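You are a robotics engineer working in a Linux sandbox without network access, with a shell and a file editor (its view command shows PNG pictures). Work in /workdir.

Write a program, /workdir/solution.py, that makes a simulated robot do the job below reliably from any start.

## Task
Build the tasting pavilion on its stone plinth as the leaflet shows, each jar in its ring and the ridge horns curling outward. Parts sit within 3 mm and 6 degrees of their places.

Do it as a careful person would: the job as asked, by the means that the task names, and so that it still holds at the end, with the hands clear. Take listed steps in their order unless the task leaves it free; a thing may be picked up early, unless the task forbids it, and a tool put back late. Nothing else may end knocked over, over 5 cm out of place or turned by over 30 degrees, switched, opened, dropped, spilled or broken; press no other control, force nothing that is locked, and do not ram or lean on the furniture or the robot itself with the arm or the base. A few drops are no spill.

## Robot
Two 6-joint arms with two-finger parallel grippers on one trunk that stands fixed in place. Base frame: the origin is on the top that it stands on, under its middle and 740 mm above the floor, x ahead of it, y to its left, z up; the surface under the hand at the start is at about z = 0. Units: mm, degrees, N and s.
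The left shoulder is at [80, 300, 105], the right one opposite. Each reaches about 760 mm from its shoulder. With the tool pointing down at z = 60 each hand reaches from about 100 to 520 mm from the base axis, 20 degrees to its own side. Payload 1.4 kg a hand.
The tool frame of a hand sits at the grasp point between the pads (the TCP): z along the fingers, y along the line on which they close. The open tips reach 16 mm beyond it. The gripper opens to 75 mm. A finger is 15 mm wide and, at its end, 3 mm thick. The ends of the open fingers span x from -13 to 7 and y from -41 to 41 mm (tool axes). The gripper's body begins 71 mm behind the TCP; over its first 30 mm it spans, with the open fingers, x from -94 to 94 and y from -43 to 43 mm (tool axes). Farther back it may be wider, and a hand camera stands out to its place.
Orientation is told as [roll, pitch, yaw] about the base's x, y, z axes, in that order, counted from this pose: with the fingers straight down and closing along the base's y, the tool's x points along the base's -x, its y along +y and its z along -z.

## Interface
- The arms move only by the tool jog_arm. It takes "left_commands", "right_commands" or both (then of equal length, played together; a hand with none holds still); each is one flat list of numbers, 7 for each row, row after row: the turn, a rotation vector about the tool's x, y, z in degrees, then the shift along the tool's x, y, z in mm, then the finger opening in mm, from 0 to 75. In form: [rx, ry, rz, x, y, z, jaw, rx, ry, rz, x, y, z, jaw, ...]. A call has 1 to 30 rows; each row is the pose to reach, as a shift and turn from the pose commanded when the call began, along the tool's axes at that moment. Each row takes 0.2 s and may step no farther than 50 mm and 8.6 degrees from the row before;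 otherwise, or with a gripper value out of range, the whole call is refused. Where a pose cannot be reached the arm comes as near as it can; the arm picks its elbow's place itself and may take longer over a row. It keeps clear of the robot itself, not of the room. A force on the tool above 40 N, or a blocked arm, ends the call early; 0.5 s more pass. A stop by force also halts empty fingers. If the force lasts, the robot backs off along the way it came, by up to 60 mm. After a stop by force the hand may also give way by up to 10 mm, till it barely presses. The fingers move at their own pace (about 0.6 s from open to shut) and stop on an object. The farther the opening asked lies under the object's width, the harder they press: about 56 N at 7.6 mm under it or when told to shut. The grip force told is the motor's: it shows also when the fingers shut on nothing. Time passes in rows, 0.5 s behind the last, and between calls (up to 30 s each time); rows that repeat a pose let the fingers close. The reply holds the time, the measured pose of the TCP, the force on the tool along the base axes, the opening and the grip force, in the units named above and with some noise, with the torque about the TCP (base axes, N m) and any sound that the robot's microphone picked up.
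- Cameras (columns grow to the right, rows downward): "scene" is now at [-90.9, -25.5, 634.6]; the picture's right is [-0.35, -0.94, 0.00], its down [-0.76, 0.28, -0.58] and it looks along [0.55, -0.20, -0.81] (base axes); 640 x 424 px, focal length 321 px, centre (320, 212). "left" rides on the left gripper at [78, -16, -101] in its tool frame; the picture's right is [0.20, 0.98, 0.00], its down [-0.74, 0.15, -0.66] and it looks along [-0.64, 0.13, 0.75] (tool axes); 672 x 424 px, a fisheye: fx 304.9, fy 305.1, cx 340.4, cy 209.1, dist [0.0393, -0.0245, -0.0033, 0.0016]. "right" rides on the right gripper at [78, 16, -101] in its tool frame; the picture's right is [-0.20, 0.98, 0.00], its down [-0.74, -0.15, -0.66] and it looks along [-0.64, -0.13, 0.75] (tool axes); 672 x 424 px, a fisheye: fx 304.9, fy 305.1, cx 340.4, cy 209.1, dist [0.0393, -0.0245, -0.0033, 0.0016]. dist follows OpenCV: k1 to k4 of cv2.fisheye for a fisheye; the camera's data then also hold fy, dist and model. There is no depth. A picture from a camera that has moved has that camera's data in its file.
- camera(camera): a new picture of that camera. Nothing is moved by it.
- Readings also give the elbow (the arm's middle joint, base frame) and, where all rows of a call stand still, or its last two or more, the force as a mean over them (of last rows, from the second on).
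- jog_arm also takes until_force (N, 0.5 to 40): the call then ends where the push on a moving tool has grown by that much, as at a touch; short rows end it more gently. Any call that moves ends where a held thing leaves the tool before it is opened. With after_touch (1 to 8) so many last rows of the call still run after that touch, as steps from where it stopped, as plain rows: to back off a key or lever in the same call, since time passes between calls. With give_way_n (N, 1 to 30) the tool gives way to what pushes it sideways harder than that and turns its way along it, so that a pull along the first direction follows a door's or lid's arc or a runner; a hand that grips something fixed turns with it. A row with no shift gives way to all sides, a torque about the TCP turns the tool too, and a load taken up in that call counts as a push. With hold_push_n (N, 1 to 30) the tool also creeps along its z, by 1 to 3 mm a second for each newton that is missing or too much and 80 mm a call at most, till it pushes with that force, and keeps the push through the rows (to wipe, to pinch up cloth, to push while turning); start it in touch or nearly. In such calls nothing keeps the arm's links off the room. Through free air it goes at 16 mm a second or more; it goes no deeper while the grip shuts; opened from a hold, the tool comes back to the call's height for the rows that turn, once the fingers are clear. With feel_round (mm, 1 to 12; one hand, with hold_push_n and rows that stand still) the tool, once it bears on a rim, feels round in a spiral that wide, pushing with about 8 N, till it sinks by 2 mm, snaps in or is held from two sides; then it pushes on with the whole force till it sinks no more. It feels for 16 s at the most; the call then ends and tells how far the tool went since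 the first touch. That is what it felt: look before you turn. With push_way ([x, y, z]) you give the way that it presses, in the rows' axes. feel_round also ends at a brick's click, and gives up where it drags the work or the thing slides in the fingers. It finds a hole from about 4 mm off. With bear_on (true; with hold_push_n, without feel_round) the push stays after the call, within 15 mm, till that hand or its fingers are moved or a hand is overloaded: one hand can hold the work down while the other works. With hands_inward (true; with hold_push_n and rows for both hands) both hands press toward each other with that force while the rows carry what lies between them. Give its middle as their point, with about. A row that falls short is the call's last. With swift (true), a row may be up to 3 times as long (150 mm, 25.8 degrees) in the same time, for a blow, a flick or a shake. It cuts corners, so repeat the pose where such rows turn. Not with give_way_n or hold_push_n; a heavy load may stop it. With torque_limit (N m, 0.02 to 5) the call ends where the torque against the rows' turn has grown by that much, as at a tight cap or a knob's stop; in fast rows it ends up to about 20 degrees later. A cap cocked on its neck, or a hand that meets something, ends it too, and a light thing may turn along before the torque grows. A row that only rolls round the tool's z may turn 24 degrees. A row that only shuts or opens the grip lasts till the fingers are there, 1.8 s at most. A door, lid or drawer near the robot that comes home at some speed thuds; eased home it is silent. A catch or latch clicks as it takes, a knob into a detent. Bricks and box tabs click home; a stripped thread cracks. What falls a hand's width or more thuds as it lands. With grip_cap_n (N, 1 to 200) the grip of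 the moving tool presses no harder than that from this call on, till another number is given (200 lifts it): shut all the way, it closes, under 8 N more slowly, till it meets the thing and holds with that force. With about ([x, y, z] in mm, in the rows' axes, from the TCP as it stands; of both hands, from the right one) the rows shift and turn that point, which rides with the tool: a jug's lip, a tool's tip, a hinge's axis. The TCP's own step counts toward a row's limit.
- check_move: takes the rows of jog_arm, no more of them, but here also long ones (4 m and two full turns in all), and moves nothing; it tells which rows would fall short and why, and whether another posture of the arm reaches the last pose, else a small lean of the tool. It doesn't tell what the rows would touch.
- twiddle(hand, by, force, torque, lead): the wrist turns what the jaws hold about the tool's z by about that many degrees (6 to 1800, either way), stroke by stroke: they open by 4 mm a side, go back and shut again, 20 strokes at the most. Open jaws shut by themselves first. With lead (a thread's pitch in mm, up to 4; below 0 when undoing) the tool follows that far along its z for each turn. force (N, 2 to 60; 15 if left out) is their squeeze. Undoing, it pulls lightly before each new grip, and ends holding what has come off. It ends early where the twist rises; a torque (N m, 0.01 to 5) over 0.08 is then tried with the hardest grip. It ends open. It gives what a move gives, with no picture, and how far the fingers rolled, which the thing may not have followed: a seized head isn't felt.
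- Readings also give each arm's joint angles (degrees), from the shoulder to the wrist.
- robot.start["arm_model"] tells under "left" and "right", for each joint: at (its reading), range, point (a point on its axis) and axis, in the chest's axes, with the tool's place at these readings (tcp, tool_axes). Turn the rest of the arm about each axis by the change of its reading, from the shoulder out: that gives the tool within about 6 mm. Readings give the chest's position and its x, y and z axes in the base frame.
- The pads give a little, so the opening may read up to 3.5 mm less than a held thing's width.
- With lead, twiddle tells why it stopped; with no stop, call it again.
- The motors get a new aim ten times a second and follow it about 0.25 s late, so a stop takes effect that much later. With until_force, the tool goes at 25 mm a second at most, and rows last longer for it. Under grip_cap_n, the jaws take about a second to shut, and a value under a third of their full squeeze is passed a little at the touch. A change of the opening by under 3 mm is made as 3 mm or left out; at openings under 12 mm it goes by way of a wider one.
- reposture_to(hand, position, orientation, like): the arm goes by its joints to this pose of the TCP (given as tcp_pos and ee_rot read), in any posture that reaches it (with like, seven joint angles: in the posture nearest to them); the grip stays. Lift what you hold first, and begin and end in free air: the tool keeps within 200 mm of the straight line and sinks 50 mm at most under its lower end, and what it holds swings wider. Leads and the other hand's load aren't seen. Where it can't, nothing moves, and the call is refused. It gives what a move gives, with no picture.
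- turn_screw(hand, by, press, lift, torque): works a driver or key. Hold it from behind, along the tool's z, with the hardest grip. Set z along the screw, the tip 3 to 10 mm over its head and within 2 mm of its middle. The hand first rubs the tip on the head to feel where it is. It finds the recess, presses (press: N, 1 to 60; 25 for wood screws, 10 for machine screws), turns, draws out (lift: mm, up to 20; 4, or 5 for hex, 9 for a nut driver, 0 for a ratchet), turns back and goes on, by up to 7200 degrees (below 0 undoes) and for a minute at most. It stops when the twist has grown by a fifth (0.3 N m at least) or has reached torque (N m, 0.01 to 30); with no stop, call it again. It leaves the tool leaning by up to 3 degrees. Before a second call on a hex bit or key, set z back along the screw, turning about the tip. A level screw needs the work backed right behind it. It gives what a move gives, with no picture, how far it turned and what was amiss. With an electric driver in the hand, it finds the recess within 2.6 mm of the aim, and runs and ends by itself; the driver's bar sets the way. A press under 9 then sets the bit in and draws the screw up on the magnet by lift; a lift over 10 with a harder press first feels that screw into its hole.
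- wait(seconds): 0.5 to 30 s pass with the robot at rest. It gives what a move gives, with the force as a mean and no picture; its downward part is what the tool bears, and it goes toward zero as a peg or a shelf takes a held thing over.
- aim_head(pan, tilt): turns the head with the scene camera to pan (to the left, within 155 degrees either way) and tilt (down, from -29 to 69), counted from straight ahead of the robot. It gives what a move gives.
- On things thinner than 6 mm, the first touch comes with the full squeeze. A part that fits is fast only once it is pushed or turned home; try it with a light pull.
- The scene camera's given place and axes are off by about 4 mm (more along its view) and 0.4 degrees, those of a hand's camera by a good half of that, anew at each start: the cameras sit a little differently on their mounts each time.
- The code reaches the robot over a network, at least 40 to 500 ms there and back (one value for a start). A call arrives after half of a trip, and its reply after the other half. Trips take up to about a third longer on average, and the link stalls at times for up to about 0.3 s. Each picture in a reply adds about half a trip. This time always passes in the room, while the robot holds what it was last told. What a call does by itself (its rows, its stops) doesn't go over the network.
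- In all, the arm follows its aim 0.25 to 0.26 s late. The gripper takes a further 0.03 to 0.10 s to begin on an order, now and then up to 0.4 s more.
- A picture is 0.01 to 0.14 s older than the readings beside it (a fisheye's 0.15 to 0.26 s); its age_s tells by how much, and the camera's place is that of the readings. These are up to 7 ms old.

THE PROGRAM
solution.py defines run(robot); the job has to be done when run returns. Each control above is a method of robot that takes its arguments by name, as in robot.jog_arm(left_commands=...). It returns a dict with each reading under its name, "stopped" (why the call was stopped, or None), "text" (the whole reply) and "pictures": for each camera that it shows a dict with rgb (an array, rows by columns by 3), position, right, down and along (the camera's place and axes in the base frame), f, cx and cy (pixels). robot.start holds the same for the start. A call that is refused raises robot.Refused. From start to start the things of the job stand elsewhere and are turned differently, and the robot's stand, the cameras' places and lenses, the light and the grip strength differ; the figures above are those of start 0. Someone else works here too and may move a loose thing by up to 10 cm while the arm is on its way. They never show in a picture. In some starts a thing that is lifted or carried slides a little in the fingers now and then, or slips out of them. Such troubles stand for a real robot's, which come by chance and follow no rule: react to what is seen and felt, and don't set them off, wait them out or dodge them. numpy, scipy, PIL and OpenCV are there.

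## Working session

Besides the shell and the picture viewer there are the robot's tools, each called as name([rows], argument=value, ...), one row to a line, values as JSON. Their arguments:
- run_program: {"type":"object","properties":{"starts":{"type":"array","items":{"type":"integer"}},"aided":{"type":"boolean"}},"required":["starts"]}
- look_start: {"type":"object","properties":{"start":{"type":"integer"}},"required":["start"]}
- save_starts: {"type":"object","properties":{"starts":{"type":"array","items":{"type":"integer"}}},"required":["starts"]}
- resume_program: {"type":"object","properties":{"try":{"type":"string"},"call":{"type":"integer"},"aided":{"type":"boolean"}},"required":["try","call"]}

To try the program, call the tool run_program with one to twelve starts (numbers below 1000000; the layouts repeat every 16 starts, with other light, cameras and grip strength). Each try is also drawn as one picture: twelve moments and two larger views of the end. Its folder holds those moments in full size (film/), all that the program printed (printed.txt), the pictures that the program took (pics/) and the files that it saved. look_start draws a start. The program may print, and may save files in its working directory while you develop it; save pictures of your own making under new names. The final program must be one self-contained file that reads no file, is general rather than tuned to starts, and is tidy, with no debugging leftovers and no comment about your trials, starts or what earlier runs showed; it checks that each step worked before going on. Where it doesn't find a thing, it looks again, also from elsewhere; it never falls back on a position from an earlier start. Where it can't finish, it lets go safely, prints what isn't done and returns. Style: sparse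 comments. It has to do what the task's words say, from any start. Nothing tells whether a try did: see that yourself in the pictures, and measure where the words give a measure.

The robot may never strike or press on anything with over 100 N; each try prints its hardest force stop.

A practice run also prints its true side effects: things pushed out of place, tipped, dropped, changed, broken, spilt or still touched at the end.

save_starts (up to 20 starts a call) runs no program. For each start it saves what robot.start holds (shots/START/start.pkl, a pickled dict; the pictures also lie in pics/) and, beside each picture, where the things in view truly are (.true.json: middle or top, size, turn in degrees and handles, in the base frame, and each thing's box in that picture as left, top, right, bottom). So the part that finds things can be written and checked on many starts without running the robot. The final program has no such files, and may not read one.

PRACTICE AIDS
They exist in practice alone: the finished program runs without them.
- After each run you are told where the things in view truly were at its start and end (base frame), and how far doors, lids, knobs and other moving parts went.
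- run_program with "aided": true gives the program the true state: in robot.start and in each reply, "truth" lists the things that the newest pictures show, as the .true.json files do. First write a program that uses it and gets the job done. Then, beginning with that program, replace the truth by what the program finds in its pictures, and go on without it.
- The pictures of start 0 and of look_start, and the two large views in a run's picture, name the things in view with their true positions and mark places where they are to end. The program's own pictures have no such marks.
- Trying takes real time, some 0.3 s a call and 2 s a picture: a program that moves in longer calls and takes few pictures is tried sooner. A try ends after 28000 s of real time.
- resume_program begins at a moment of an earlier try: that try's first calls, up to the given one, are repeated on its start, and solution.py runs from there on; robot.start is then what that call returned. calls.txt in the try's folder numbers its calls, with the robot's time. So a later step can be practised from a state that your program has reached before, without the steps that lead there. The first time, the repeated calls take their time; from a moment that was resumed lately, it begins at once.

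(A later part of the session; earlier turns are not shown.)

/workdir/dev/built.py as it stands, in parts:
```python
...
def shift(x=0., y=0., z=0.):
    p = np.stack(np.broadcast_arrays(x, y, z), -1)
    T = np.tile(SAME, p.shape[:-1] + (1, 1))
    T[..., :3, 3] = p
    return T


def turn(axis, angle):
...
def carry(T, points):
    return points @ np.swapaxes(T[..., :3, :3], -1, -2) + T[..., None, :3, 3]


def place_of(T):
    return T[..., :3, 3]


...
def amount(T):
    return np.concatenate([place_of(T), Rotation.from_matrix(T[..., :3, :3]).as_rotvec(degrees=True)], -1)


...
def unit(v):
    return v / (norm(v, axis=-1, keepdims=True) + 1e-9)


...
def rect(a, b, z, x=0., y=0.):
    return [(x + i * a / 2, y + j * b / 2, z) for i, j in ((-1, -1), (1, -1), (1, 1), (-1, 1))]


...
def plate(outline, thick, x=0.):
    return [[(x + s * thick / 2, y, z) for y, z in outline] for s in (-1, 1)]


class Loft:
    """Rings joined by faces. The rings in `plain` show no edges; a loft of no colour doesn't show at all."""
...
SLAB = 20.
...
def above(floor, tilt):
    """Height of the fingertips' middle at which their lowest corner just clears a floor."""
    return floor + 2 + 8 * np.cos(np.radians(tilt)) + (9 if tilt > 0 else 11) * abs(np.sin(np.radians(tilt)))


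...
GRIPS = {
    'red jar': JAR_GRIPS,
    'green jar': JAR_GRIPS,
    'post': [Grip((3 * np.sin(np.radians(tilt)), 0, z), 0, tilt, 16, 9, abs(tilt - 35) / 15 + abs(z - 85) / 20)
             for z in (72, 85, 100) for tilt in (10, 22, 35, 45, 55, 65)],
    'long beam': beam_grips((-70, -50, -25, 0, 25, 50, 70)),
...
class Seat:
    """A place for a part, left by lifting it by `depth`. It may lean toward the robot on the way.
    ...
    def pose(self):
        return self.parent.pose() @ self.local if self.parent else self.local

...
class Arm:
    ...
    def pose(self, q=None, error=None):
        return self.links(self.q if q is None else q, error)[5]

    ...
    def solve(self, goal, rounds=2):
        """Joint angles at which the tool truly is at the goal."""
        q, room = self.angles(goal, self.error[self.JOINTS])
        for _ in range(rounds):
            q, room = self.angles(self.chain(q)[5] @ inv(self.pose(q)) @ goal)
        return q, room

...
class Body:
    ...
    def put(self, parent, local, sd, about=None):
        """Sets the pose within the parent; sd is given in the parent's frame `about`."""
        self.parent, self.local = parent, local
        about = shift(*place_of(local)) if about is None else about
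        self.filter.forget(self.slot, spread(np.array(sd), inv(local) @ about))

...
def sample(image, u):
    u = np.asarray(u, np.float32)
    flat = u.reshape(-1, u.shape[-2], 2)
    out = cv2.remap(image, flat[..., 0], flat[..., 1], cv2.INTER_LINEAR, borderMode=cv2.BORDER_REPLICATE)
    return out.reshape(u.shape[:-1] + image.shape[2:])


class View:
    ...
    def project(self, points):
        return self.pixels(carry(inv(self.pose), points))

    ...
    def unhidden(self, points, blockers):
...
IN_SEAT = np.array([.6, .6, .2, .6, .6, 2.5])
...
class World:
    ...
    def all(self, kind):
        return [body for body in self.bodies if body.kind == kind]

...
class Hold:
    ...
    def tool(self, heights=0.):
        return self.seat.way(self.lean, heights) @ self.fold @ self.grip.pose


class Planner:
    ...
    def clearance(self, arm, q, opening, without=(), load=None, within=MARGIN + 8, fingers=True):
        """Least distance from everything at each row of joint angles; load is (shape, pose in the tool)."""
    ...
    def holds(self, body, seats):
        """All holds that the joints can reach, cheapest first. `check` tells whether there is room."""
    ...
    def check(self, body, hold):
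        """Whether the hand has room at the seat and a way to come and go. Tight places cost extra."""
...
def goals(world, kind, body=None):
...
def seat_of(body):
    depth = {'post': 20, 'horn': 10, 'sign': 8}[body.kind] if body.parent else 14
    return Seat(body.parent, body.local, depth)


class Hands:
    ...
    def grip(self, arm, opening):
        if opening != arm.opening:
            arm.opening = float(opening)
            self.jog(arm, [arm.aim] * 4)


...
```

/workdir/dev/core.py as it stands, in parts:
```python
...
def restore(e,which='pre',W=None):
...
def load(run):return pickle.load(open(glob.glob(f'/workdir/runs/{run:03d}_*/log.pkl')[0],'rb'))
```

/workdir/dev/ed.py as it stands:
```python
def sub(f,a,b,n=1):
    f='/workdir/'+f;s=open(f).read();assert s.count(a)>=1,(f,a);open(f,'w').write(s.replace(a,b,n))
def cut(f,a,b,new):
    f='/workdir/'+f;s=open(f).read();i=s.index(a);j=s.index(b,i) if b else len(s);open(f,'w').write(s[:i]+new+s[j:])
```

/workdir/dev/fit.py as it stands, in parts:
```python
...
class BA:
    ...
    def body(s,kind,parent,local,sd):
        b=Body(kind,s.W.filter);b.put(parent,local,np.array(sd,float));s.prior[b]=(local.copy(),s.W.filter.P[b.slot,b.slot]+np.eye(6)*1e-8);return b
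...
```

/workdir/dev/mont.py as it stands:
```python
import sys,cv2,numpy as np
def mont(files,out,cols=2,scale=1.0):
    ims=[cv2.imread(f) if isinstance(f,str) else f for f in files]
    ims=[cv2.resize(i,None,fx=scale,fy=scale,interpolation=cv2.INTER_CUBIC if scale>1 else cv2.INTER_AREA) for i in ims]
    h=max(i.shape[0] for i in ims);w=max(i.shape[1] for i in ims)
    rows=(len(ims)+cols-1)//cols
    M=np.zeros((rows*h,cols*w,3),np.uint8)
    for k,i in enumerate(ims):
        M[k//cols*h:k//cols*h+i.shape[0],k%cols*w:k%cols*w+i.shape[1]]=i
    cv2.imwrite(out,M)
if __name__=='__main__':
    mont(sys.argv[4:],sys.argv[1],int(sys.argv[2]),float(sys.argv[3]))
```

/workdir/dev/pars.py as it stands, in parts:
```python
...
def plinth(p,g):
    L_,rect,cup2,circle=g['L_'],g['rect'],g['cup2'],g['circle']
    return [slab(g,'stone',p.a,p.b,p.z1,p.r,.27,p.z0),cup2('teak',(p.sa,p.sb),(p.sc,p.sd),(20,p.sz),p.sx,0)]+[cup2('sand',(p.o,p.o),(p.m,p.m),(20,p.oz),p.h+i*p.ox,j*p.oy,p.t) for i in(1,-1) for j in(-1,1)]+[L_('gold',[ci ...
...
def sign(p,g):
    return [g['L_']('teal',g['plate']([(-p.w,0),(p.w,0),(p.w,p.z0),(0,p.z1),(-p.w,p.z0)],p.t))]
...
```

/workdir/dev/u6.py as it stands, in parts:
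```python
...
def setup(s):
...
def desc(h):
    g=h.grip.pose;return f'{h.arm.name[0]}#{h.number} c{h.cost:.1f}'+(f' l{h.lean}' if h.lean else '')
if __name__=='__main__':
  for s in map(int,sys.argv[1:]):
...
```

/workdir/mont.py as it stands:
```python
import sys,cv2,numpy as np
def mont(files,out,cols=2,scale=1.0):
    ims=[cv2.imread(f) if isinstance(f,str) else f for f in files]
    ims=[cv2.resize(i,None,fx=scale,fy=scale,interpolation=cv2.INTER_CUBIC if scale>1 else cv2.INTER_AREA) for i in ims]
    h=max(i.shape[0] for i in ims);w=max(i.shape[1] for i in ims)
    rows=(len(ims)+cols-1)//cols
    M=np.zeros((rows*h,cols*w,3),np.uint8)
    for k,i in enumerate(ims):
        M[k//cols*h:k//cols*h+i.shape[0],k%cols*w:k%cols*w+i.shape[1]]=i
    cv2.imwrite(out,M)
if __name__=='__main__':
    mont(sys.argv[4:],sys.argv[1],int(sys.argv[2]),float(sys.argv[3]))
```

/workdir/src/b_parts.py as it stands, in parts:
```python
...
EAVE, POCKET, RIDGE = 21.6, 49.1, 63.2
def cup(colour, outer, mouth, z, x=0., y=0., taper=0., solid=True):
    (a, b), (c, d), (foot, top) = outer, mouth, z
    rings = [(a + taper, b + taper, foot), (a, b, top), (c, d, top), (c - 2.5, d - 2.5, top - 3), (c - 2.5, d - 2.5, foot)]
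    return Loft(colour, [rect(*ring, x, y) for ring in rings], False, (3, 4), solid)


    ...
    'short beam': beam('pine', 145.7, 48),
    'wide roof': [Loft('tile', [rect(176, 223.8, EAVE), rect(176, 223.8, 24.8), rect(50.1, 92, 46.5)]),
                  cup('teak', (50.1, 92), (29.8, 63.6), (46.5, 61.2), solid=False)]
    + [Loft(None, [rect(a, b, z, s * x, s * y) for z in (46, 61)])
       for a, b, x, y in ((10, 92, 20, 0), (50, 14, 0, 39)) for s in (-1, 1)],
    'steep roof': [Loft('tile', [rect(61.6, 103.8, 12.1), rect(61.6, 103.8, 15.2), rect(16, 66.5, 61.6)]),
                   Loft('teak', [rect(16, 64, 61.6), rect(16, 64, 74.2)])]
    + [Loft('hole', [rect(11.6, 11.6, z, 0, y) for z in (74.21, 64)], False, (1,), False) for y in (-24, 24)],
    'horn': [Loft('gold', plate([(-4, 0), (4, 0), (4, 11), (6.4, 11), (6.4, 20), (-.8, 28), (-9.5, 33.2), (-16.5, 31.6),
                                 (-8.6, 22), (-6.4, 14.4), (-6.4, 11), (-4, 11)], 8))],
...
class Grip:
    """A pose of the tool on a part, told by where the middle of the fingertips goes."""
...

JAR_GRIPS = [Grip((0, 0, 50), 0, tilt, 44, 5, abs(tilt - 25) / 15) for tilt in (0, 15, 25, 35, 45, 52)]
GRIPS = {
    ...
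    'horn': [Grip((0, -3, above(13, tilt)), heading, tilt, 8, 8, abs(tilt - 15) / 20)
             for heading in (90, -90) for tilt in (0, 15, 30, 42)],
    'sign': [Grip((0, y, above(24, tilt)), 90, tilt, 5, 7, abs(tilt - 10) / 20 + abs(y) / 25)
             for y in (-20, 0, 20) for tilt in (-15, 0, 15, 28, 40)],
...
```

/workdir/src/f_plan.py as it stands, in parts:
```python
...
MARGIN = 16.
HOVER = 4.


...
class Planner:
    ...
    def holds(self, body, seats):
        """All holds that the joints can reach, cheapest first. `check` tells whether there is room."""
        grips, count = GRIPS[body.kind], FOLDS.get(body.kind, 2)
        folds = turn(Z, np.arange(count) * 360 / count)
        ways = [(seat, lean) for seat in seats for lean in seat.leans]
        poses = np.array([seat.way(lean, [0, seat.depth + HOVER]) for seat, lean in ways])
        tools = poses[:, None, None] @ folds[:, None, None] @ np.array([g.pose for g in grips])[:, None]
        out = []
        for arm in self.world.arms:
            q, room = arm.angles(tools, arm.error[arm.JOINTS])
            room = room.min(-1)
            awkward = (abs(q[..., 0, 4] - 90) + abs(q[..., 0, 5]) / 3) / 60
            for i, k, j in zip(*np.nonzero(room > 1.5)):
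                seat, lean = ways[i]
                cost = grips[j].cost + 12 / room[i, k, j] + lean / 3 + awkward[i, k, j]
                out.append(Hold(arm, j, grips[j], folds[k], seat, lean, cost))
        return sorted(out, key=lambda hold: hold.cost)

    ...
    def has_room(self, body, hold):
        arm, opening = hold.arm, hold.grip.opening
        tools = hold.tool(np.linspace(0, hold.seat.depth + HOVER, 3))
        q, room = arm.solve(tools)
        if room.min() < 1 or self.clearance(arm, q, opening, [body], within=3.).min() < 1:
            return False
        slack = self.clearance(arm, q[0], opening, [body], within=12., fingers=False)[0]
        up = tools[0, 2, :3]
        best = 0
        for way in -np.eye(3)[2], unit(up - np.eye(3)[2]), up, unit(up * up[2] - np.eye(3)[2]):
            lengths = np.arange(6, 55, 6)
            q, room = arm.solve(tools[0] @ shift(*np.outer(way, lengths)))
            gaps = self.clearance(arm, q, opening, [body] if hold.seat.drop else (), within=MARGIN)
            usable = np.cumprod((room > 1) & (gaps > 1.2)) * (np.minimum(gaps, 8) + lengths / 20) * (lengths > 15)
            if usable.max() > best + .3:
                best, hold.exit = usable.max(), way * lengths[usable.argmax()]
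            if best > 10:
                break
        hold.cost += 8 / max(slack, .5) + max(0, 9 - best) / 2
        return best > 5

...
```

View /workdir/v/b.png

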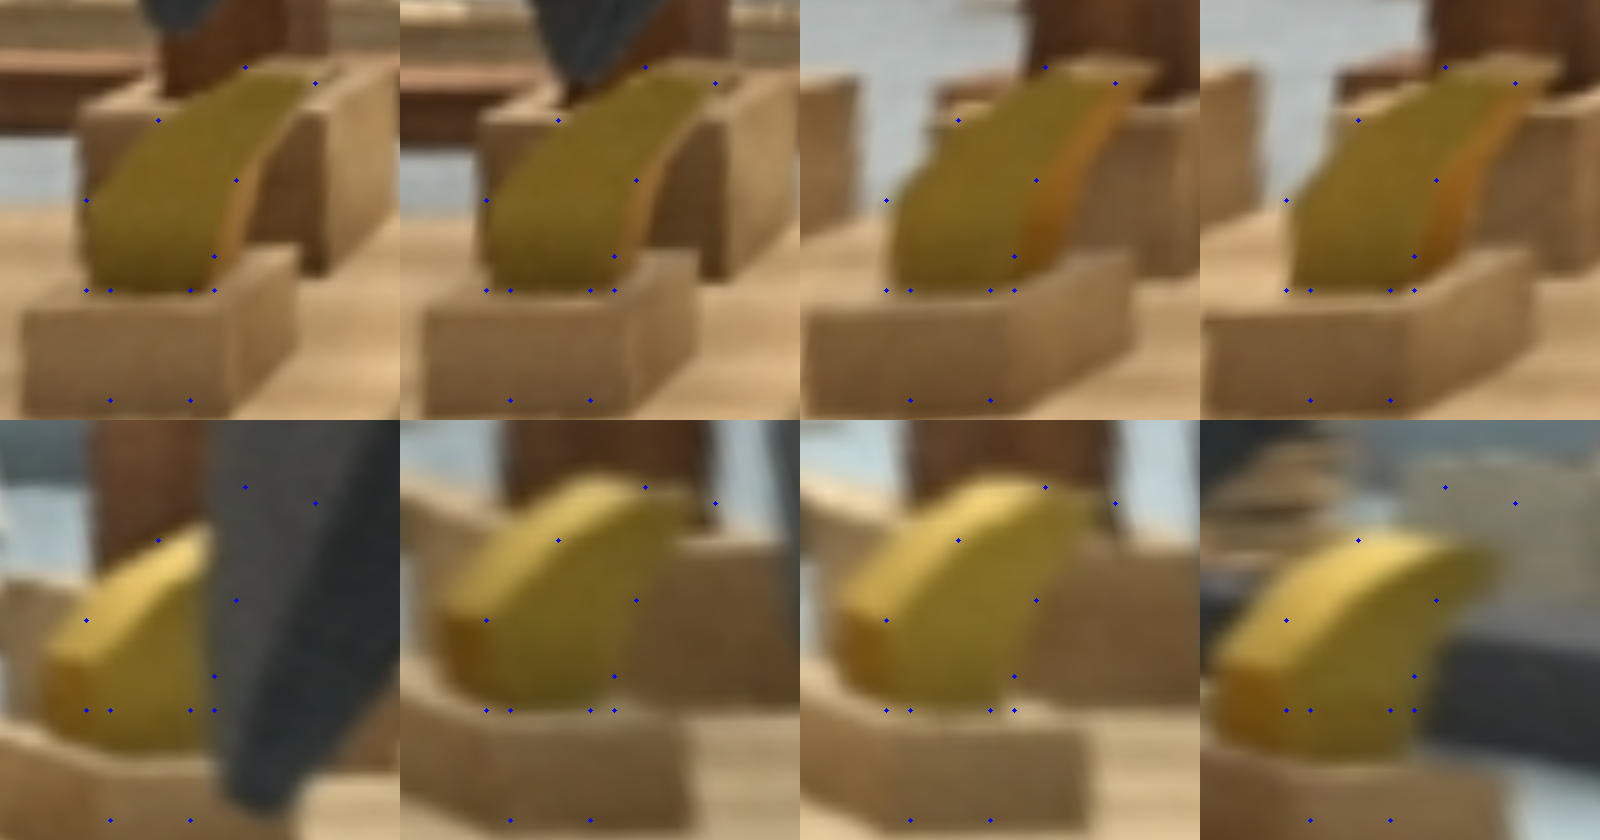

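```bash
cd /workdir/dev; cat > p1.py <<'E'
from ed import *
sub('src/b_parts.py',"""rect(50.1, 92, 46.5)]),
                  cup(""","""rect(50.1, 92, 46.5)]),
                  Loft('teak', [rect(69, 113, 0), rect(75, 119, 6), rect(75, 119, EAVE)], plain=(2,)),
                  cup(""")
sub('src/b_parts.py',"""                   Loft('teak', [rect(16, 64, 61.6), rect(16, 64, 74.2)])]""","""                   Loft('teak', [rect(21, 55, 0), rect(25, 59, 3), rect(25, 59, 12.1)], plain=(2,)),
                   Loft('teak', [rect(16, 64, 61.6), rect(16, 64, 74.2)])]""")
cut('src/b_parts.py',"    'horn': [Loft(","    'sign'","""    'horn': [Loft('gold', plate([(-4, 0), (4, 0), (4, 11), (6.1, 11), (6.1, 20), (-.8, 27.6), (-9.8, 32.8), (-16.3, 32),
                                 (-8.6, 22), (-6.1, 11), (-4, 11)], 8))],
""")
sub('src/b_parts.py',"""             for heading in (90, -90) for tilt in (0, 15, 30, 42)],""","""             for heading in (90, -90) for tilt in (0, 15, 30, 42)]
    + [horn_grip(side, tilt) for side in (1, -1) for tilt in (15, 25, 35, 45, 55)],""")
sub('src/b_parts.py',"JAR_GRIPS = ","""def horn_grip(side, tilt, cant=40):
    \"\"\"Across the horn: one pad flat on its sloping back, the other's lowest corner under its curl.\"\"\"
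    t = np.radians(tilt)
    pad = (side * (8 * np.cos(t) - 6 * np.sin(t) + 1), 11, 15.5 + 8 * np.sin(t) + 6 * np.cos(t))
    return Grip(carry(turn(X, cant), np.array([pad]))[0], 90 - 90 * side, tilt, 13, 5, 3 + abs(tilt - 35) / 20, cant)


JAR_GRIPS = """)
sub('src/f_plan.py',"HOVER = 4.\n","HOVER, RUN_UP = 4., 9.\n")
sub('src/f_plan.py',"[0, seat.depth + HOVER])","[0, seat.depth + HOVER + RUN_UP])")
sub('src/f_plan.py',"np.linspace(0, hold.seat.depth + HOVER, 3)","np.linspace(0, hold.seat.depth + HOVER + RUN_UP, 4)")
E
python p1.py; (python u6.py 0 1 2 3 4 5 6 7 & python u6.py 8 9 10 11 12 13 14 15; wait) 2>&1 | sort -n
```

```text
0 2 red jar: r#2 c1.0>r#2 c1.0; green jar: r#2 c1.2>r#2 c1.3; post: r#8 c1.7>r#8 c1.2; post: r#8 c1.6>r#8 c1.2; post: r#8 c1.5>r#8 c1.4; post: r#8 c1.4>r#8 c1.4; long beam: r#24 c1.5>r#24 c7.8 l6; long beam: r#46 c4.6>r#46 c8.8 l6; short beam: r#18 c1.8>r#18 c2.2; short beam: r#19 c3.1>r#19 c2.6; wide roof: r#4 c1.6>r#4 c2.2; steep roof: r#2 c1.3>r#2 c1.7; horn: FAIL; horn: FAIL; sign: FAIL
1 3 red jar: r#3 c1.8>r#3 c1.7; green jar: r#4 c2.7>r#4 c2.7; post: r#8 c1.5>r#8 c1.0; post: r#8 c1.6>r#8 c1.3; post: r#14 c2.5>r#14 c2.4; post: r#8 c1.6>r#8 c1.6; long beam: r#24 c1.5>r#24 c6.2 l6; long beam: r#24 c2.1>r#24 c7.3 l6; short beam: r#13 c4.0>r#13 c3.6; short beam: l#18 c2.2>l#18 c1.5 | r#18 c2.0>r#18 c2.3; wide roof: r#4 c2.1>r#4 c2.1; steep roof: r#1 c0.9>r#1 c2.3; horn: FAIL; horn: FAIL; sign: FAIL
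2 3 red jar: r#2 c1.8>r#2 c1.0; green jar: r#2 c1.0>r#2 c1.0; post: r#8 c1.6>r#8 c1.0; post: r#8 c1.5>r#8 c1.4; post: r#8 c1.4>r#8 c1.4; post: l#8 c1.6>l#8 c1.4; long beam: r#24 c2.1>r#24 c5.6 l6; long beam: r#25 c2.9>r#25 c5.2 l4; short beam: r#18 c2.0>r#18 c2.1; short beam: l#17 c1.4>l#17 c1.4 | r#18 c1.5>r#18 c2.5; wide roof: r#4 c1.7>r#4 c2.3; steep roof: r#2 c2.4>r#2 c2.3; horn: FAIL; horn: FAIL; sign: FAIL
3 2 red jar: r#2 c1.0>r#2 c1.3; green jar: r#2 c1.0>r#2 c1.5; post: r#8 c1.6>r#8 c1.2; post: r#8 c1.7>r#8 c1.2; post: r#7 c2.5>r#7 c2.6; post: r#8 c1.5>r#8 c1.6; long beam: r#32 c3.8>r#32 c10.0 l6; long beam: r#46 c4.3>r#46 c11.6 l6; short beam: r#18 c2.1>r#18 c2.4; short beam: r#18 c2.5>r#18 c2.4; wide roof: r#4 c1.9>r#4 c3.0; steep roof: r#2 c1.2>r#2 c2.0; horn: FAIL; horn: FAIL; sign: FAIL
4 5 red jar: r#4 c2.5>r#4 c2.5; green jar: r#2 c1.2>r#2 c1.1; post: r#8 c1.6>r#8 c1.0; post: r#8 c1.5>r#8 c1.3; post: r#14 c2.2>r#14 c2.4; post: r#8 c1.3>r#8 c1.6; long beam: l#24 c1.5>l#24 c1.2 | r#24 c1.2>r#24 c6.2 l6 (2s); long beam: r#24 c1.6>r#24 c7.3 l6; short beam: r#18 c2.9>r#18 c2.0; short beam: l#18 c2.7>l#18 c1.7 | r#18 c1.7>r#18 c2.3; wide roof: r#1 c2.1>r#1 c2.5; steep roof: r#1 c2.8>r#1 c2.3; horn: FAIL; horn: FAIL; sign: FAIL
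5 3 red jar: r#2 c1.1>r#2 c1.0; green jar: r#3 c2.2>r#3 c1.7; post: r#8 c0.9>r#8 c1.0; post: r#8 c0.9>r#8 c1.4; post: r#8 c0.9>r#8 c1.4; post: l#8 c1.6>l#8 c1.4; long beam: r#25 c1.8>r#25 c5.5 l6; long beam: l#20 c4.5>l#20 c5.4 l2; short beam: r#18 c2.4>r#18 c2.1; short beam: l#19 c4.1>l#19 c2.3 | r#18 c2.0>r#18 c2.5; wide roof: r#4 c1.7>r#4 c2.3; steep roof: r#5 c2.3>r#5 c2.2 | r#2 c1.3>r#2 c2.3; horn: FAIL; horn: FAIL; sign: FAIL
6 2 red jar: r#1 c2.4>r#1 c1.7; green jar: r#2 c1.1>r#2 c1.0; post: r#8 c1.4>r#8 c1.0; post: r#8 c1.5>r#8 c1.4; post: r#8 c1.6>r#8 c1.4; post: r#8 c1.9>r#8 c1.7; long beam: r#26 c2.7>r#26 c5.9 l4; long beam: l#20 c4.4>l#20 c5.4 l2; short beam: r#17 c2.3>r#17 c2.8; short beam: r#6 c5.9>r#6 c5.0; wide roof: r#4 c1.9>r#4 c2.3; steep roof: r#2 c1.3>r#2 c2.3; horn: FAIL; horn: FAIL; sign: FAIL
7 2 red jar: r#3 c1.8>r#3 c1.8; green jar: r#2 c1.1>r#2 c1.3; post: r#8 c1.7>r#8 c1.2; post: r#8 c1.6>r#8 c1.2; post: r#8 c1.5>r#8 c1.4; post: r#8 c1.5>r#8 c1.4; long beam: r#24 c1.7>r#24 c7.8 l6; long beam: r#38 c4.1>r#38 c9.0 l6; short beam: r#18 c2.2>r#18 c2.2; short beam: r#13 c4.8>r#13 c3.8; wide roof: r#4 c1.2>r#4 c2.2; steep roof: r#1 c1.8>r#1 c2.0; horn: FAIL; horn: FAIL; sign: FAIL
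8 5 red jar: r#2 c1.1>r#2 c1.0; green jar: r#2 c1.0>r#2 c1.0; post: r#8 c0.9>r#8 c1.0; post: r#8 c0.9>r#8 c1.4; post: r#8 c0.9>r#8 c1.4; post: l#8 c0.9>l#8 c1.4; long beam: l#24 c1.3>l#24 c1.4 | r#24 c1.2>r#24 c5.6 l6 (2s); long beam: r#25 c2.1>r#25 c5.2 l4; short beam: r#18 c2.3>r#18 c2.1; short beam: l#17 c2.8>l#17 c1.4 | r#18 c2.3>r#18 c2.5; wide roof: r#4 c1.5>r#4 c2.3; steep roof: r#6 c3.4>r#6 c2.7 | r#2 c1.8>r#2 c2.3; horn: FAIL; horn: FAIL; sign: FAIL
9 2 red jar: r#2 c1.0>r#2 c1.0; green jar: r#2 c1.0>r#2 c1.0; post: r#8 c1.0>r#8 c1.1; post: r#8 c0.9>r#8 c1.6; post: r#7 c2.1>r#7 c3.0; post: l#8 c1.2>l#8 c1.3; long beam: r#25 c1.9>r#25 c5.1 l4; long beam: r#25 c2.3>r#25 c5.8 l4; short beam: r#19 c3.0>r#19 c2.6; short beam: r#13 c5.7>r#13 c4.4; wide roof: r#5 c2.1>r#5 c2.7; steep roof: r#2 c2.4>r#2 c3.0; horn: FAIL; horn: FAIL; sign: FAIL
10 2 red jar: r#2 c1.0>r#2 c1.0; green jar: r#3 c2.3>r#3 c1.8; post: r#8 c1.4>r#8 c1.2; post: r#8 c1.4>r#8 c1.6; post: r#8 c2.1>r#8 c1.4; post: l#8 c1.1>l#8 c1.4; long beam: r#20 c4.3>r#20 c6.3 l2; long beam: l#27 c3.6>l#27 c3.3; short beam: r#6 c5.3>r#6 c4.7; short beam: l#20 c3.3>l#20 c5.6; wide roof: r#4 c1.7>r#4 c2.6; steep roof: r#6 c3.0>r#6 c2.7 | r#2 c1.8>r#2 c2.6; horn: FAIL; horn: FAIL; sign: FAIL
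11 3 red jar: r#2 c1.0>r#2 c1.1; green jar: r#2 c1.0>r#2 c1.6; post: r#8 c1.5>r#8 c1.0; post: r#8 c1.4>r#8 c1.4; post: l#10 c3.7>l#10 c3.0; post: l#8 c1.6>l#8 c1.3; long beam: r#24 c3.1>r#24 c6.1 l6; long beam: r#39 c3.6>r#39 c7.5 l4; short beam: r#19 c2.8>r#19 c2.5; short beam: r#18 c1.7>r#18 c2.6; wide roof: r#4 c1.3>r#4 c2.8; steep roof: r#5 c2.2>r#5 c2.2 | r#2 c1.3>r#2 c2.4; horn: FAIL; horn: FAIL; sign: FAIL
12 6 red jar: r#2 c1.0>r#2 c1.0; green jar: r#2 c1.0>r#2 c1.0; post: r#8 c1.2>r#8 c1.0; post: r#8 c1.1>r#8 c1.4; post: r#8 c1.1>r#8 c1.4; post: l#8 c1.4>l#8 c1.4; long beam: l#24 c1.3>l#24 c1.4 | r#24 c1.3>r#24 c5.6 l6 (2s); long beam: r#25 c2.2>r#25 c5.2 l4; short beam: l#17 c2.2>l#17 c1.4 | r#18 c2.3>r#18 c2.1; short beam: l#20 c4.8>l#20 c2.7 | r#17 c1.8>r#17 c4.2; wide roof: r#4 c2.3>r#4 c2.3; steep roof: r#3 c2.4>r#3 c2.4; horn: FAIL; horn: FAIL; sign: FAIL
13 3 red jar: r#2 c1.0>r#2 c1.0; green jar: r#3 c1.8>r#3 c2.0; post: r#8 c1.7>r#8 c1.2; post: r#8 c1.5>r#8 c1.2; post: r#8 c1.4>r#8 c1.4; post: r#8 c1.4>r#8 c1.4; long beam: r#24 c1.2>r#24 c7.8 l6; long beam: r#38 c3.3>r#38 c9.0 l6; short beam: l#17 c1.5>l#17 c1.4 | r#18 c1.5>r#18 c2.2; short beam: r#18 c2.3>r#18 c2.2; wide roof: r#4 c1.2>r#4 c2.2; steep roof: r#3 c2.9>r#3 c1.9; horn: FAIL; horn: FAIL; sign: FAIL
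14 2 red jar: r#2 c1.0>r#2 c1.0; green jar: r#2 c1.0>r#2 c1.0; post: r#8 c1.4>r#8 c1.1; post: r#8 c1.3>r#8 c1.6; post: l#9 c2.4>l#9 c2.3; post: l#8 c1.4>l#8 c1.3; long beam: r#9 c4.4>r#9 c9.1 l6; long beam: l#27 c3.6>l#27 c4.6; short beam: r#18 c2.0>r#18 c2.3; short beam: r#13 c4.7>r#13 c4.4; wide roof: r#5 c1.5>r#5 c2.7; steep roof: r#2 c2.5>r#2 c3.0; horn: FAIL; horn: FAIL; sign: FAIL
15 2 red jar: r#2 c1.0>r#2 c1.0; green jar: r#2 c1.1>r#2 c1.0; post: r#8 c1.4>r#8 c1.0; post: r#8 c1.4>r#8 c1.4; post: r#8 c2.1>r#8 c1.4; post: l#8 c1.0>l#8 c1.4; long beam: r#24 c1.2>r#24 c5.6 l6; long beam: l#20 c5.8>l#20 c5.4 l2; short beam: r#18 c2.7>r#18 c2.1; short beam: r#19 c3.3>r#19 c2.9; wide roof: r#4 c1.3>r#4 c2.3; steep roof: FAIL; horn: FAIL; horn: FAIL; sign: FAIL
```

```bash
cd /workdir/dev; cat > g5.py <<'E'
from u6 import *
def why(P,body,h):
    saved=body.parent,body.local;body.parent,body.local=None,h.seat.pose()
    arm=h.arm;tools=h.tool(np.linspace(0,h.seat.depth+HOVER+RUN_UP,4));q,room=arm.solve(tools)
    c=P.clearance(arm,q,h.grip.opening,[body],within=10.);c2=P.clearance(arm,q,h.grip.opening,[body],within=10.,fingers=False)
    body.parent,body.local=saved
    return f'{desc(h)} f{amount(h.fold)[5]:.0f} room{room.min():.0f} c{c.min():.1f}/{c2.min():.1f} {P.check(body,h)}'
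def upto(s,last):
    W=setup(s);P=Planner(W)
    for kind in('red jar','green jar','post','long beam','short beam','wide roof','steep roof','horn','sign'):
        if kind==last:break
        for b,g in zip(W.all(kind),goals(W,kind)):b.put(g.parent,g.local,IN_SEAT)
    return W,P
if __name__=='__main__':
  kind=sys.argv[1].replace('_',' ')
  for s in map(int,sys.argv[2:]):
    W,P=upto(s,kind);b=W.all(kind)[0]
    print(s,place_of(W.plinth.pose()),amount(b.pose()))
    for name,seat in [('here',seat_of(b))]+[('turned',Seat(b.parent,b.local@turn(Z,180),10))]*(kind=='horn')+[('goal',g) for g in goals(W,kind)]:
        print(' ',name,'; '.join(why(P,b,h) for h in sorted(P.holds(b,[seat]),key=lambda h:(h.arm.name,h.number)) if kind!='horn' or h.number>7 or name=='goal'))
E
python g5.py horn 0 2 11; python g5.py steep_roof 15
```

```text
0 [ 307. -300.    0.] [244.75 -62.    10.     0.     0.     0.  ]
  here r#8 c5.1 f0 room27 c-25.3/-25.3 False; r#9 c4.6 f0 room20 c-19.4/-19.4 False; r#10 c4.2 f0 room13 c-5.9/-5.9 False; r#11 c5.6 f0 room8 c-0.3/0.8 False; r#12 c7.4 f0 room5 c-0.2/9.6 False
  turned l#13 c4.8 f0 room43 c-0.3/10.0 False; l#14 c4.2 f0 room38 c-0.4/10.0 False; l#15 c4.0 f0 room33 c-0.4/10.0 False; l#16 c4.8 f0 room31 c-0.3/10.0 False; l#17 c5.6 f0 room25 c-0.2/10.0 False; r#15 c9.4 f0 room2 c-0.4/10.0 False; r#16 c6.4 f0 room8 c-0.3/6.8 False; r#17 c6.8 f0 room9 c-0.2/1.3 False
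  goal r#11 c5.5 f0 room11 c1.7/10.0 True; r#12 c5.7 f0 room16 c1.8/10.0 True
  goal r#16 c5.5 f0 room11 c1.7/10.0 True; r#17 c5.7 f0 room16 c1.8/10.0 True
2 [ 307. -200.    0.] [224.25 -15.86  10.     0.     0.     1.  ]
  here r#8 c5.0 f0 room29 c-36.2/-36.2 False; r#9 c4.4 f0 room22 c-23.3/-23.3 False; r#10 c4.2 f0 room18 c-14.8/-14.8 False; r#11 c5.2 f0 room14 c-12.3/-12.3 False; r#12 c6.1 f0 room13 c-20.2/-20.2 False
  turned l#13 c4.9 f0 room32 c-0.3/10.0 False; l#14 c4.3 f0 room27 c-0.4/10.0 False; l#15 c4.2 f0 room23 c-7.9/-7.9 False; l#16 c5.0 f0 room21 c-17.4/-17.4 False; l#17 c5.8 f0 room20 c-16.1/-16.1 False; r#17 c10.9 f0 room2 c-21.2/-21.2 False
  goal r#9 c7.6 f0 room4 c1.7/10.0 True; r#10 c4.4 f0 room17 c1.7/10.0 True; r#11 c4.6 f0 room30 c1.7/10.0 True; r#12 c4.9 f0 room42 c1.8/10.0 True
  goal l#15 c4.4 f0 room16 c1.7/10.0 True; l#16 c4.8 f0 room27 c1.7/10.0 True; l#17 c5.4 f0 room30 c1.8/10.0 True; r#17 c7.8 f0 room5 c1.8/10.0 True
11 [ 257. -250.    0.] [200.76 -17.11  10.     0.     0.    -1.  ]
  here r#8 c5.0 f0 room25 c-26.9/-26.9 False; r#9 c4.5 f0 room20 c-24.0/-24.0 False; r#10 c4.5 f0 room16 c-18.3/-18.3 False; r#11 c5.4 f0 room14 c-35.8/-35.8 False; r#12 c6.2 f0 room14 c-43.8/-43.8 False
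  turned l#13 c4.9 f0 room30 c-0.3/10.0 False; l#14 c4.4 f0 room25 c-6.9/-6.9 False; l#15 c4.3 f0 room22 c-29.0/-29.0 False; l#16 c5.1 f0 room20 c-40.8/-40.8 False; l#17 c5.9 f0 room20 c-39.6/-39.6 False
  goal r#11 c5.7 f0 room9 c1.7/10.0 True; r#12 c5.6 f0 room18 c1.8/10.0 True
  goal l#16 c6.7 f0 room5 c-21.3/-21.3 False; l#17 c6.1 f0 room14 c-31.5/-31.5 False
15 [ 307. -200.    0.] [ 517. -209.    0.    0.    0.  -89.]
  here r#5 c0.8 f0 room16 c-23.6/-23.6 False; r#6 c1.2 f0 room44 c-23.3/-23.3 False; r#7 c1.9 f0 room61 c-16.7/-16.7 False; r#8 c2.6 f0 room51 c-16.2/-16.2 False
  goal r#1 c2.1 f0 room7 c10.0/10.0 True; r#2 c1.6 f0 room15 c10.0/10.0 True; r#3 c1.8 f0 room24 c10.0/10.0 True
```

```bash
cd /workdir/dev; cat > g6.py <<'E'
from g5 import *
import built
TIL=(-60,-50,-40,-30,-15,0,15,28,40,50)
built.GRIPS['sign'][:]=[Grip((0, y, z if z else above(22, tilt)), 90, tilt, 5, 6, 0) for y in (-32,-16,0,16,32) for tilt in TIL for z in (0,)]
for s in map(int,sys.argv[1:]):
    W,P=upto(s,'sign');b=W.all('sign')[0]
    print(s,place_of(W.plinth.pose()),amount(b.pose()))
    nm=lambda h:f"{h.arm.name[0]}{(-32,-16,0,16,32)[h.number//10]}/{TIL[h.number%10]}{'f'*(h.fold[0,0]<0)}"
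    print(' here',' '.join(nm(h) for h in sorted(P.holds(b,[seat_of(b)]),key=lambda h:(h.arm.name,h.number)) if P.check(b,h)))
    for lean in (0,4,7,10,14,18):
        g=Seat(W.plinth, shift(-82.5, 0, SLAB), 8, (lean,), 2)
        print(' lean',lean,' '.join(nm(h)+f'({h.cost-lean/3:.0f})' for h in sorted(P.holds(b,[g]),key=lambda h:(h.arm.name,h.number)) if P.check(b,h)))
E
python g6.py 0 2 11 9 | cut -c1-700
```

```text
0 [ 307. -300.    0.] [241.75  98.    10.     0.     0.     0.  ]Traceback (most recent call last):
  File "/workdir/dev/g6.py", line 9, in <module>
    print(' here',' '.join(nm(h) for h in sorted(P.holds(b,[seat_of(b)]),key=lambda h:(h.arm.name,h.number)) if P.check(b,h)))
                  ~~~~~~~~^^^^^^^^^^^^^^^^^^^^^^^^^^^^^^^^^^^^^^^^^^^^^^^^^^^^^^^^^^^^^^^^^^^^^^^^^^^^^^^^^^^^^^^^^^^^^^^^^^^
  File "/workdir/dev/g6.py", line 9, in <genexpr>
    print(' here',' '.join(nm(h) for h in sorted(P.holds(b,[seat_of(b)]),key=lambda h:(h.arm.name,h.number)) if P.check(b,h)))
                           ~~^^^
  File "/workdir/dev/g6.py", line 8, in <lambda>
    nm=lambda h:f"{h.arm.name[0]}{(-32,-16,0,16,32)[h.number//10]}/{TIL[h.number%10]}{'f'*(h.fold[0,0]<0)}"
                                                                                      ~~~^^~~~~~~~~~~~~~~
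TypeError: can't multiply sequence by non-int of type 'numpy.bool'
```

```bash
cd /workdir/dev; sed -i "s/'f'\*(h.fold\[0,0\]<0)/'f'*int(h.fold[0,0]<0)/" g6.py; python g6.py 0 2 11 9 | cut -c1-600; cat > g7.py <<'E'
from core import *
c=[]
for run in (7,8,10):
    L=load(run)
    for i,e in enumerate(L):
        if 'post' not in e or e['cam']=='scene':continue
        W,v=restore(e,'post');b=W.all('sign')[0];T=b.pose();p=carry(T,np.array([[0,-20,26.],[0,20,26.]]));d=place_of(v.pose)-p[0]
        if v.unhidden(p,v.blockers).all():c.append((unit(d)@T[:3,0],run,i,v,T,b))
c.sort(key=lambda t:-t[0]);o=[]
for s,run,i,v,T,b in c[:2]+c[-2:]:
    print(run,i,s);g=np.mgrid[60:-5:-.2,55:-55:-.2]
    P=np.dstack([np.full(g[0].shape,2.5*np.sign(s)),g[1],g[0]])
    o.append(np.ascontiguousarray(sample(v.rgb,v.project(carry(T,P)))[...,::-1]).astype(np.uint8))
mont(o,'../v/b.png',2)
E
python g7.py
```

```text
0 [ 307. -300.    0.] [241.75  98.    10.     0.     0.     0.  ]
 here l-32/-30f l-32/-15f l-32/0f l-32/15f l-32/28f l-32/40f l-32/50f l-16/-50 l-16/-30f l-16/-15f l-16/0f l-16/15f l-16/28f l-16/40f l-16/50f l0/-50 l0/-40 l0/-15f l0/0f l0/15f l0/28f l0/40f l0/50f l16/-50 l16/-40 l16/-30 l16/-15f l16/0f l16/15f l16/28f l16/40f l16/50f l32/-50 l32/-40 l32/-30 l32/-15f l32/-15 l32/0f l32/15f l32/28f l32/40f l32/50f r-32/0 r-32/15 r-32/28 r-32/40 r-32/50 r-16/0 r-16/15 r-16/28 r-16/40 r-16/50 r0/0 r0/15 r0/28 r0/40 r0/50 r16/15 r16/28 r16/40 r16/50 r32/15 r32/28 r32/40 r32/50
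 lean 0 
 lean 4 
 lean 7 
 lean 10 
 lean 14 
 lean 18 
2 [ 307. -200.    0.] [218.46 144.07  10.     0.     0.     1.  ]
 here l-32/-50 l-32/-40 l-32/-40f l-32/-30f l-32/-30 l-32/-15f l-32/0f l-32/15f l-32/28f l-32/40f l-32/50f l-16/-50 l-16/-40 l-16/-30f l-16/-30 l-16/-15f l-16/0f l-16/15f l-16/28f l-16/40f l-16/50f l0/-50 l0/-40 l0/-30 l0/-30f l0/-15f l0/-15 l0/0f l0/15f l0/28f l0/40f l0/50f l16/-50 l16/-40 l16/-30 l16/-15f l16/-15 l16/0f l16/15f l16/28f l16/40f l16/50f l32/-50 l32/-40 l32/-30 l32/-15f l32/-15 l32/0f l32/15f l32/28f l32/40f l32/50f r-32/15 r-32/28 r-32/40 r-32/50 r-16/15 r-16/28 r-16/40 r-16/50 r0/15 r0/28 r0/40 r0/50 r16/15 r16/28 r16/40 r16/50 r32/15 r32/28 r32/40 r32/50
 lean 0 
 lean 4 
 lean 7 
 lean 10 
 lean 14 
 lean 18 
11 [ 257. -250.    0.] [200.56 142.92  10.     0.     0.    -1.  ]
 here l-32/-50 l-32/-40 l-32/-40f l-32/-30f l-32/-15f l-32/0f l-32/15f l-32/28f l-32/40f l-32/50f l-16/-50 l-16/-40 l-16/-30f l-16/-30 l-16/-15f l-16/0f l-16/15f l-16/28f l-16/40f l-16/50f l0/-50 l0/-40 l0/-30 l0/-30f l0/-15f l0/-15 l0/0f l0/15f l0/28f l0/40f l0/50f l16/-50 l16/-40 l16/-30 l16/-30f l16/-15f l16/-15 l16/0f l16/15f l16/28f l16/40f l16/50f l32/-50 l32/-40 l32/-30 l32/-30f l32/-15f l32/-15 l32/0f l32/15f l32/28f l32/40f l32/50f r-32/0 r-32/15 r-32/28 r-32/40 r-32/50 r-16/15 r-16/28 r-16/40 r-16/50 r0/15 r0/28 r0/40 r0/50 r16/15 r16/28 r16/40 r16/50 r32/15 r32/28 r32/40 r32/50
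 lean 0 
 lean 4 
 lean 7 
 lean 10 
 lean 14 
 lean 18 
9 [ 257. -200.    0.] [191.72 170.01  10.     0.     0.   -20.  ]
 here l-32/-50 l-32/-40 l-32/-40f l-32/-30 l-32/-30f l-32/-15f l-32/-15 l-32/0f l-32/0 l-32/15f l-32/28f l-32/40f l-16/-50 l-16/-40 l-16/-40f l-16/-30 l-16/-30f l-16/-15f l-16/-15 l-16/0f l-16/0 l-16/15f l-16/28f l-16/40f l-16/50f l0/-50 l0/-40 l0/-40f l0/-30 l0/-30f l0/-15f l0/-15 l0/0f l0/0 l0/15f l0/28f l0/40f l0/50f l16/-50 l16/-40 l16/-40f l16/-30 l16/-30f l16/-15f l16/-15 l16/0f l16/0 l16/15f l16/15 l16/28f l16/40f l16/50f l32/-50 l32/-40 l32/-30 l32/-30f l32/-15f l32/-15 l32/0f l32/0 l32/15f l32/15 l32/28f l32/40f l32/50f r-32/15 r-32/28 r-32/40 r-32/50 r-16/15 r-16/28 r-16/40 r-16/50 r
 lean 0 
 lean 4 
 lean 7 
 lean 10 
 lean 14 
 lean 18 
7 14 0.27931019832544635
10 14 0.27789600469740455
10 16 -0.9372478910471921
8 16 -0.9397892677884968
```

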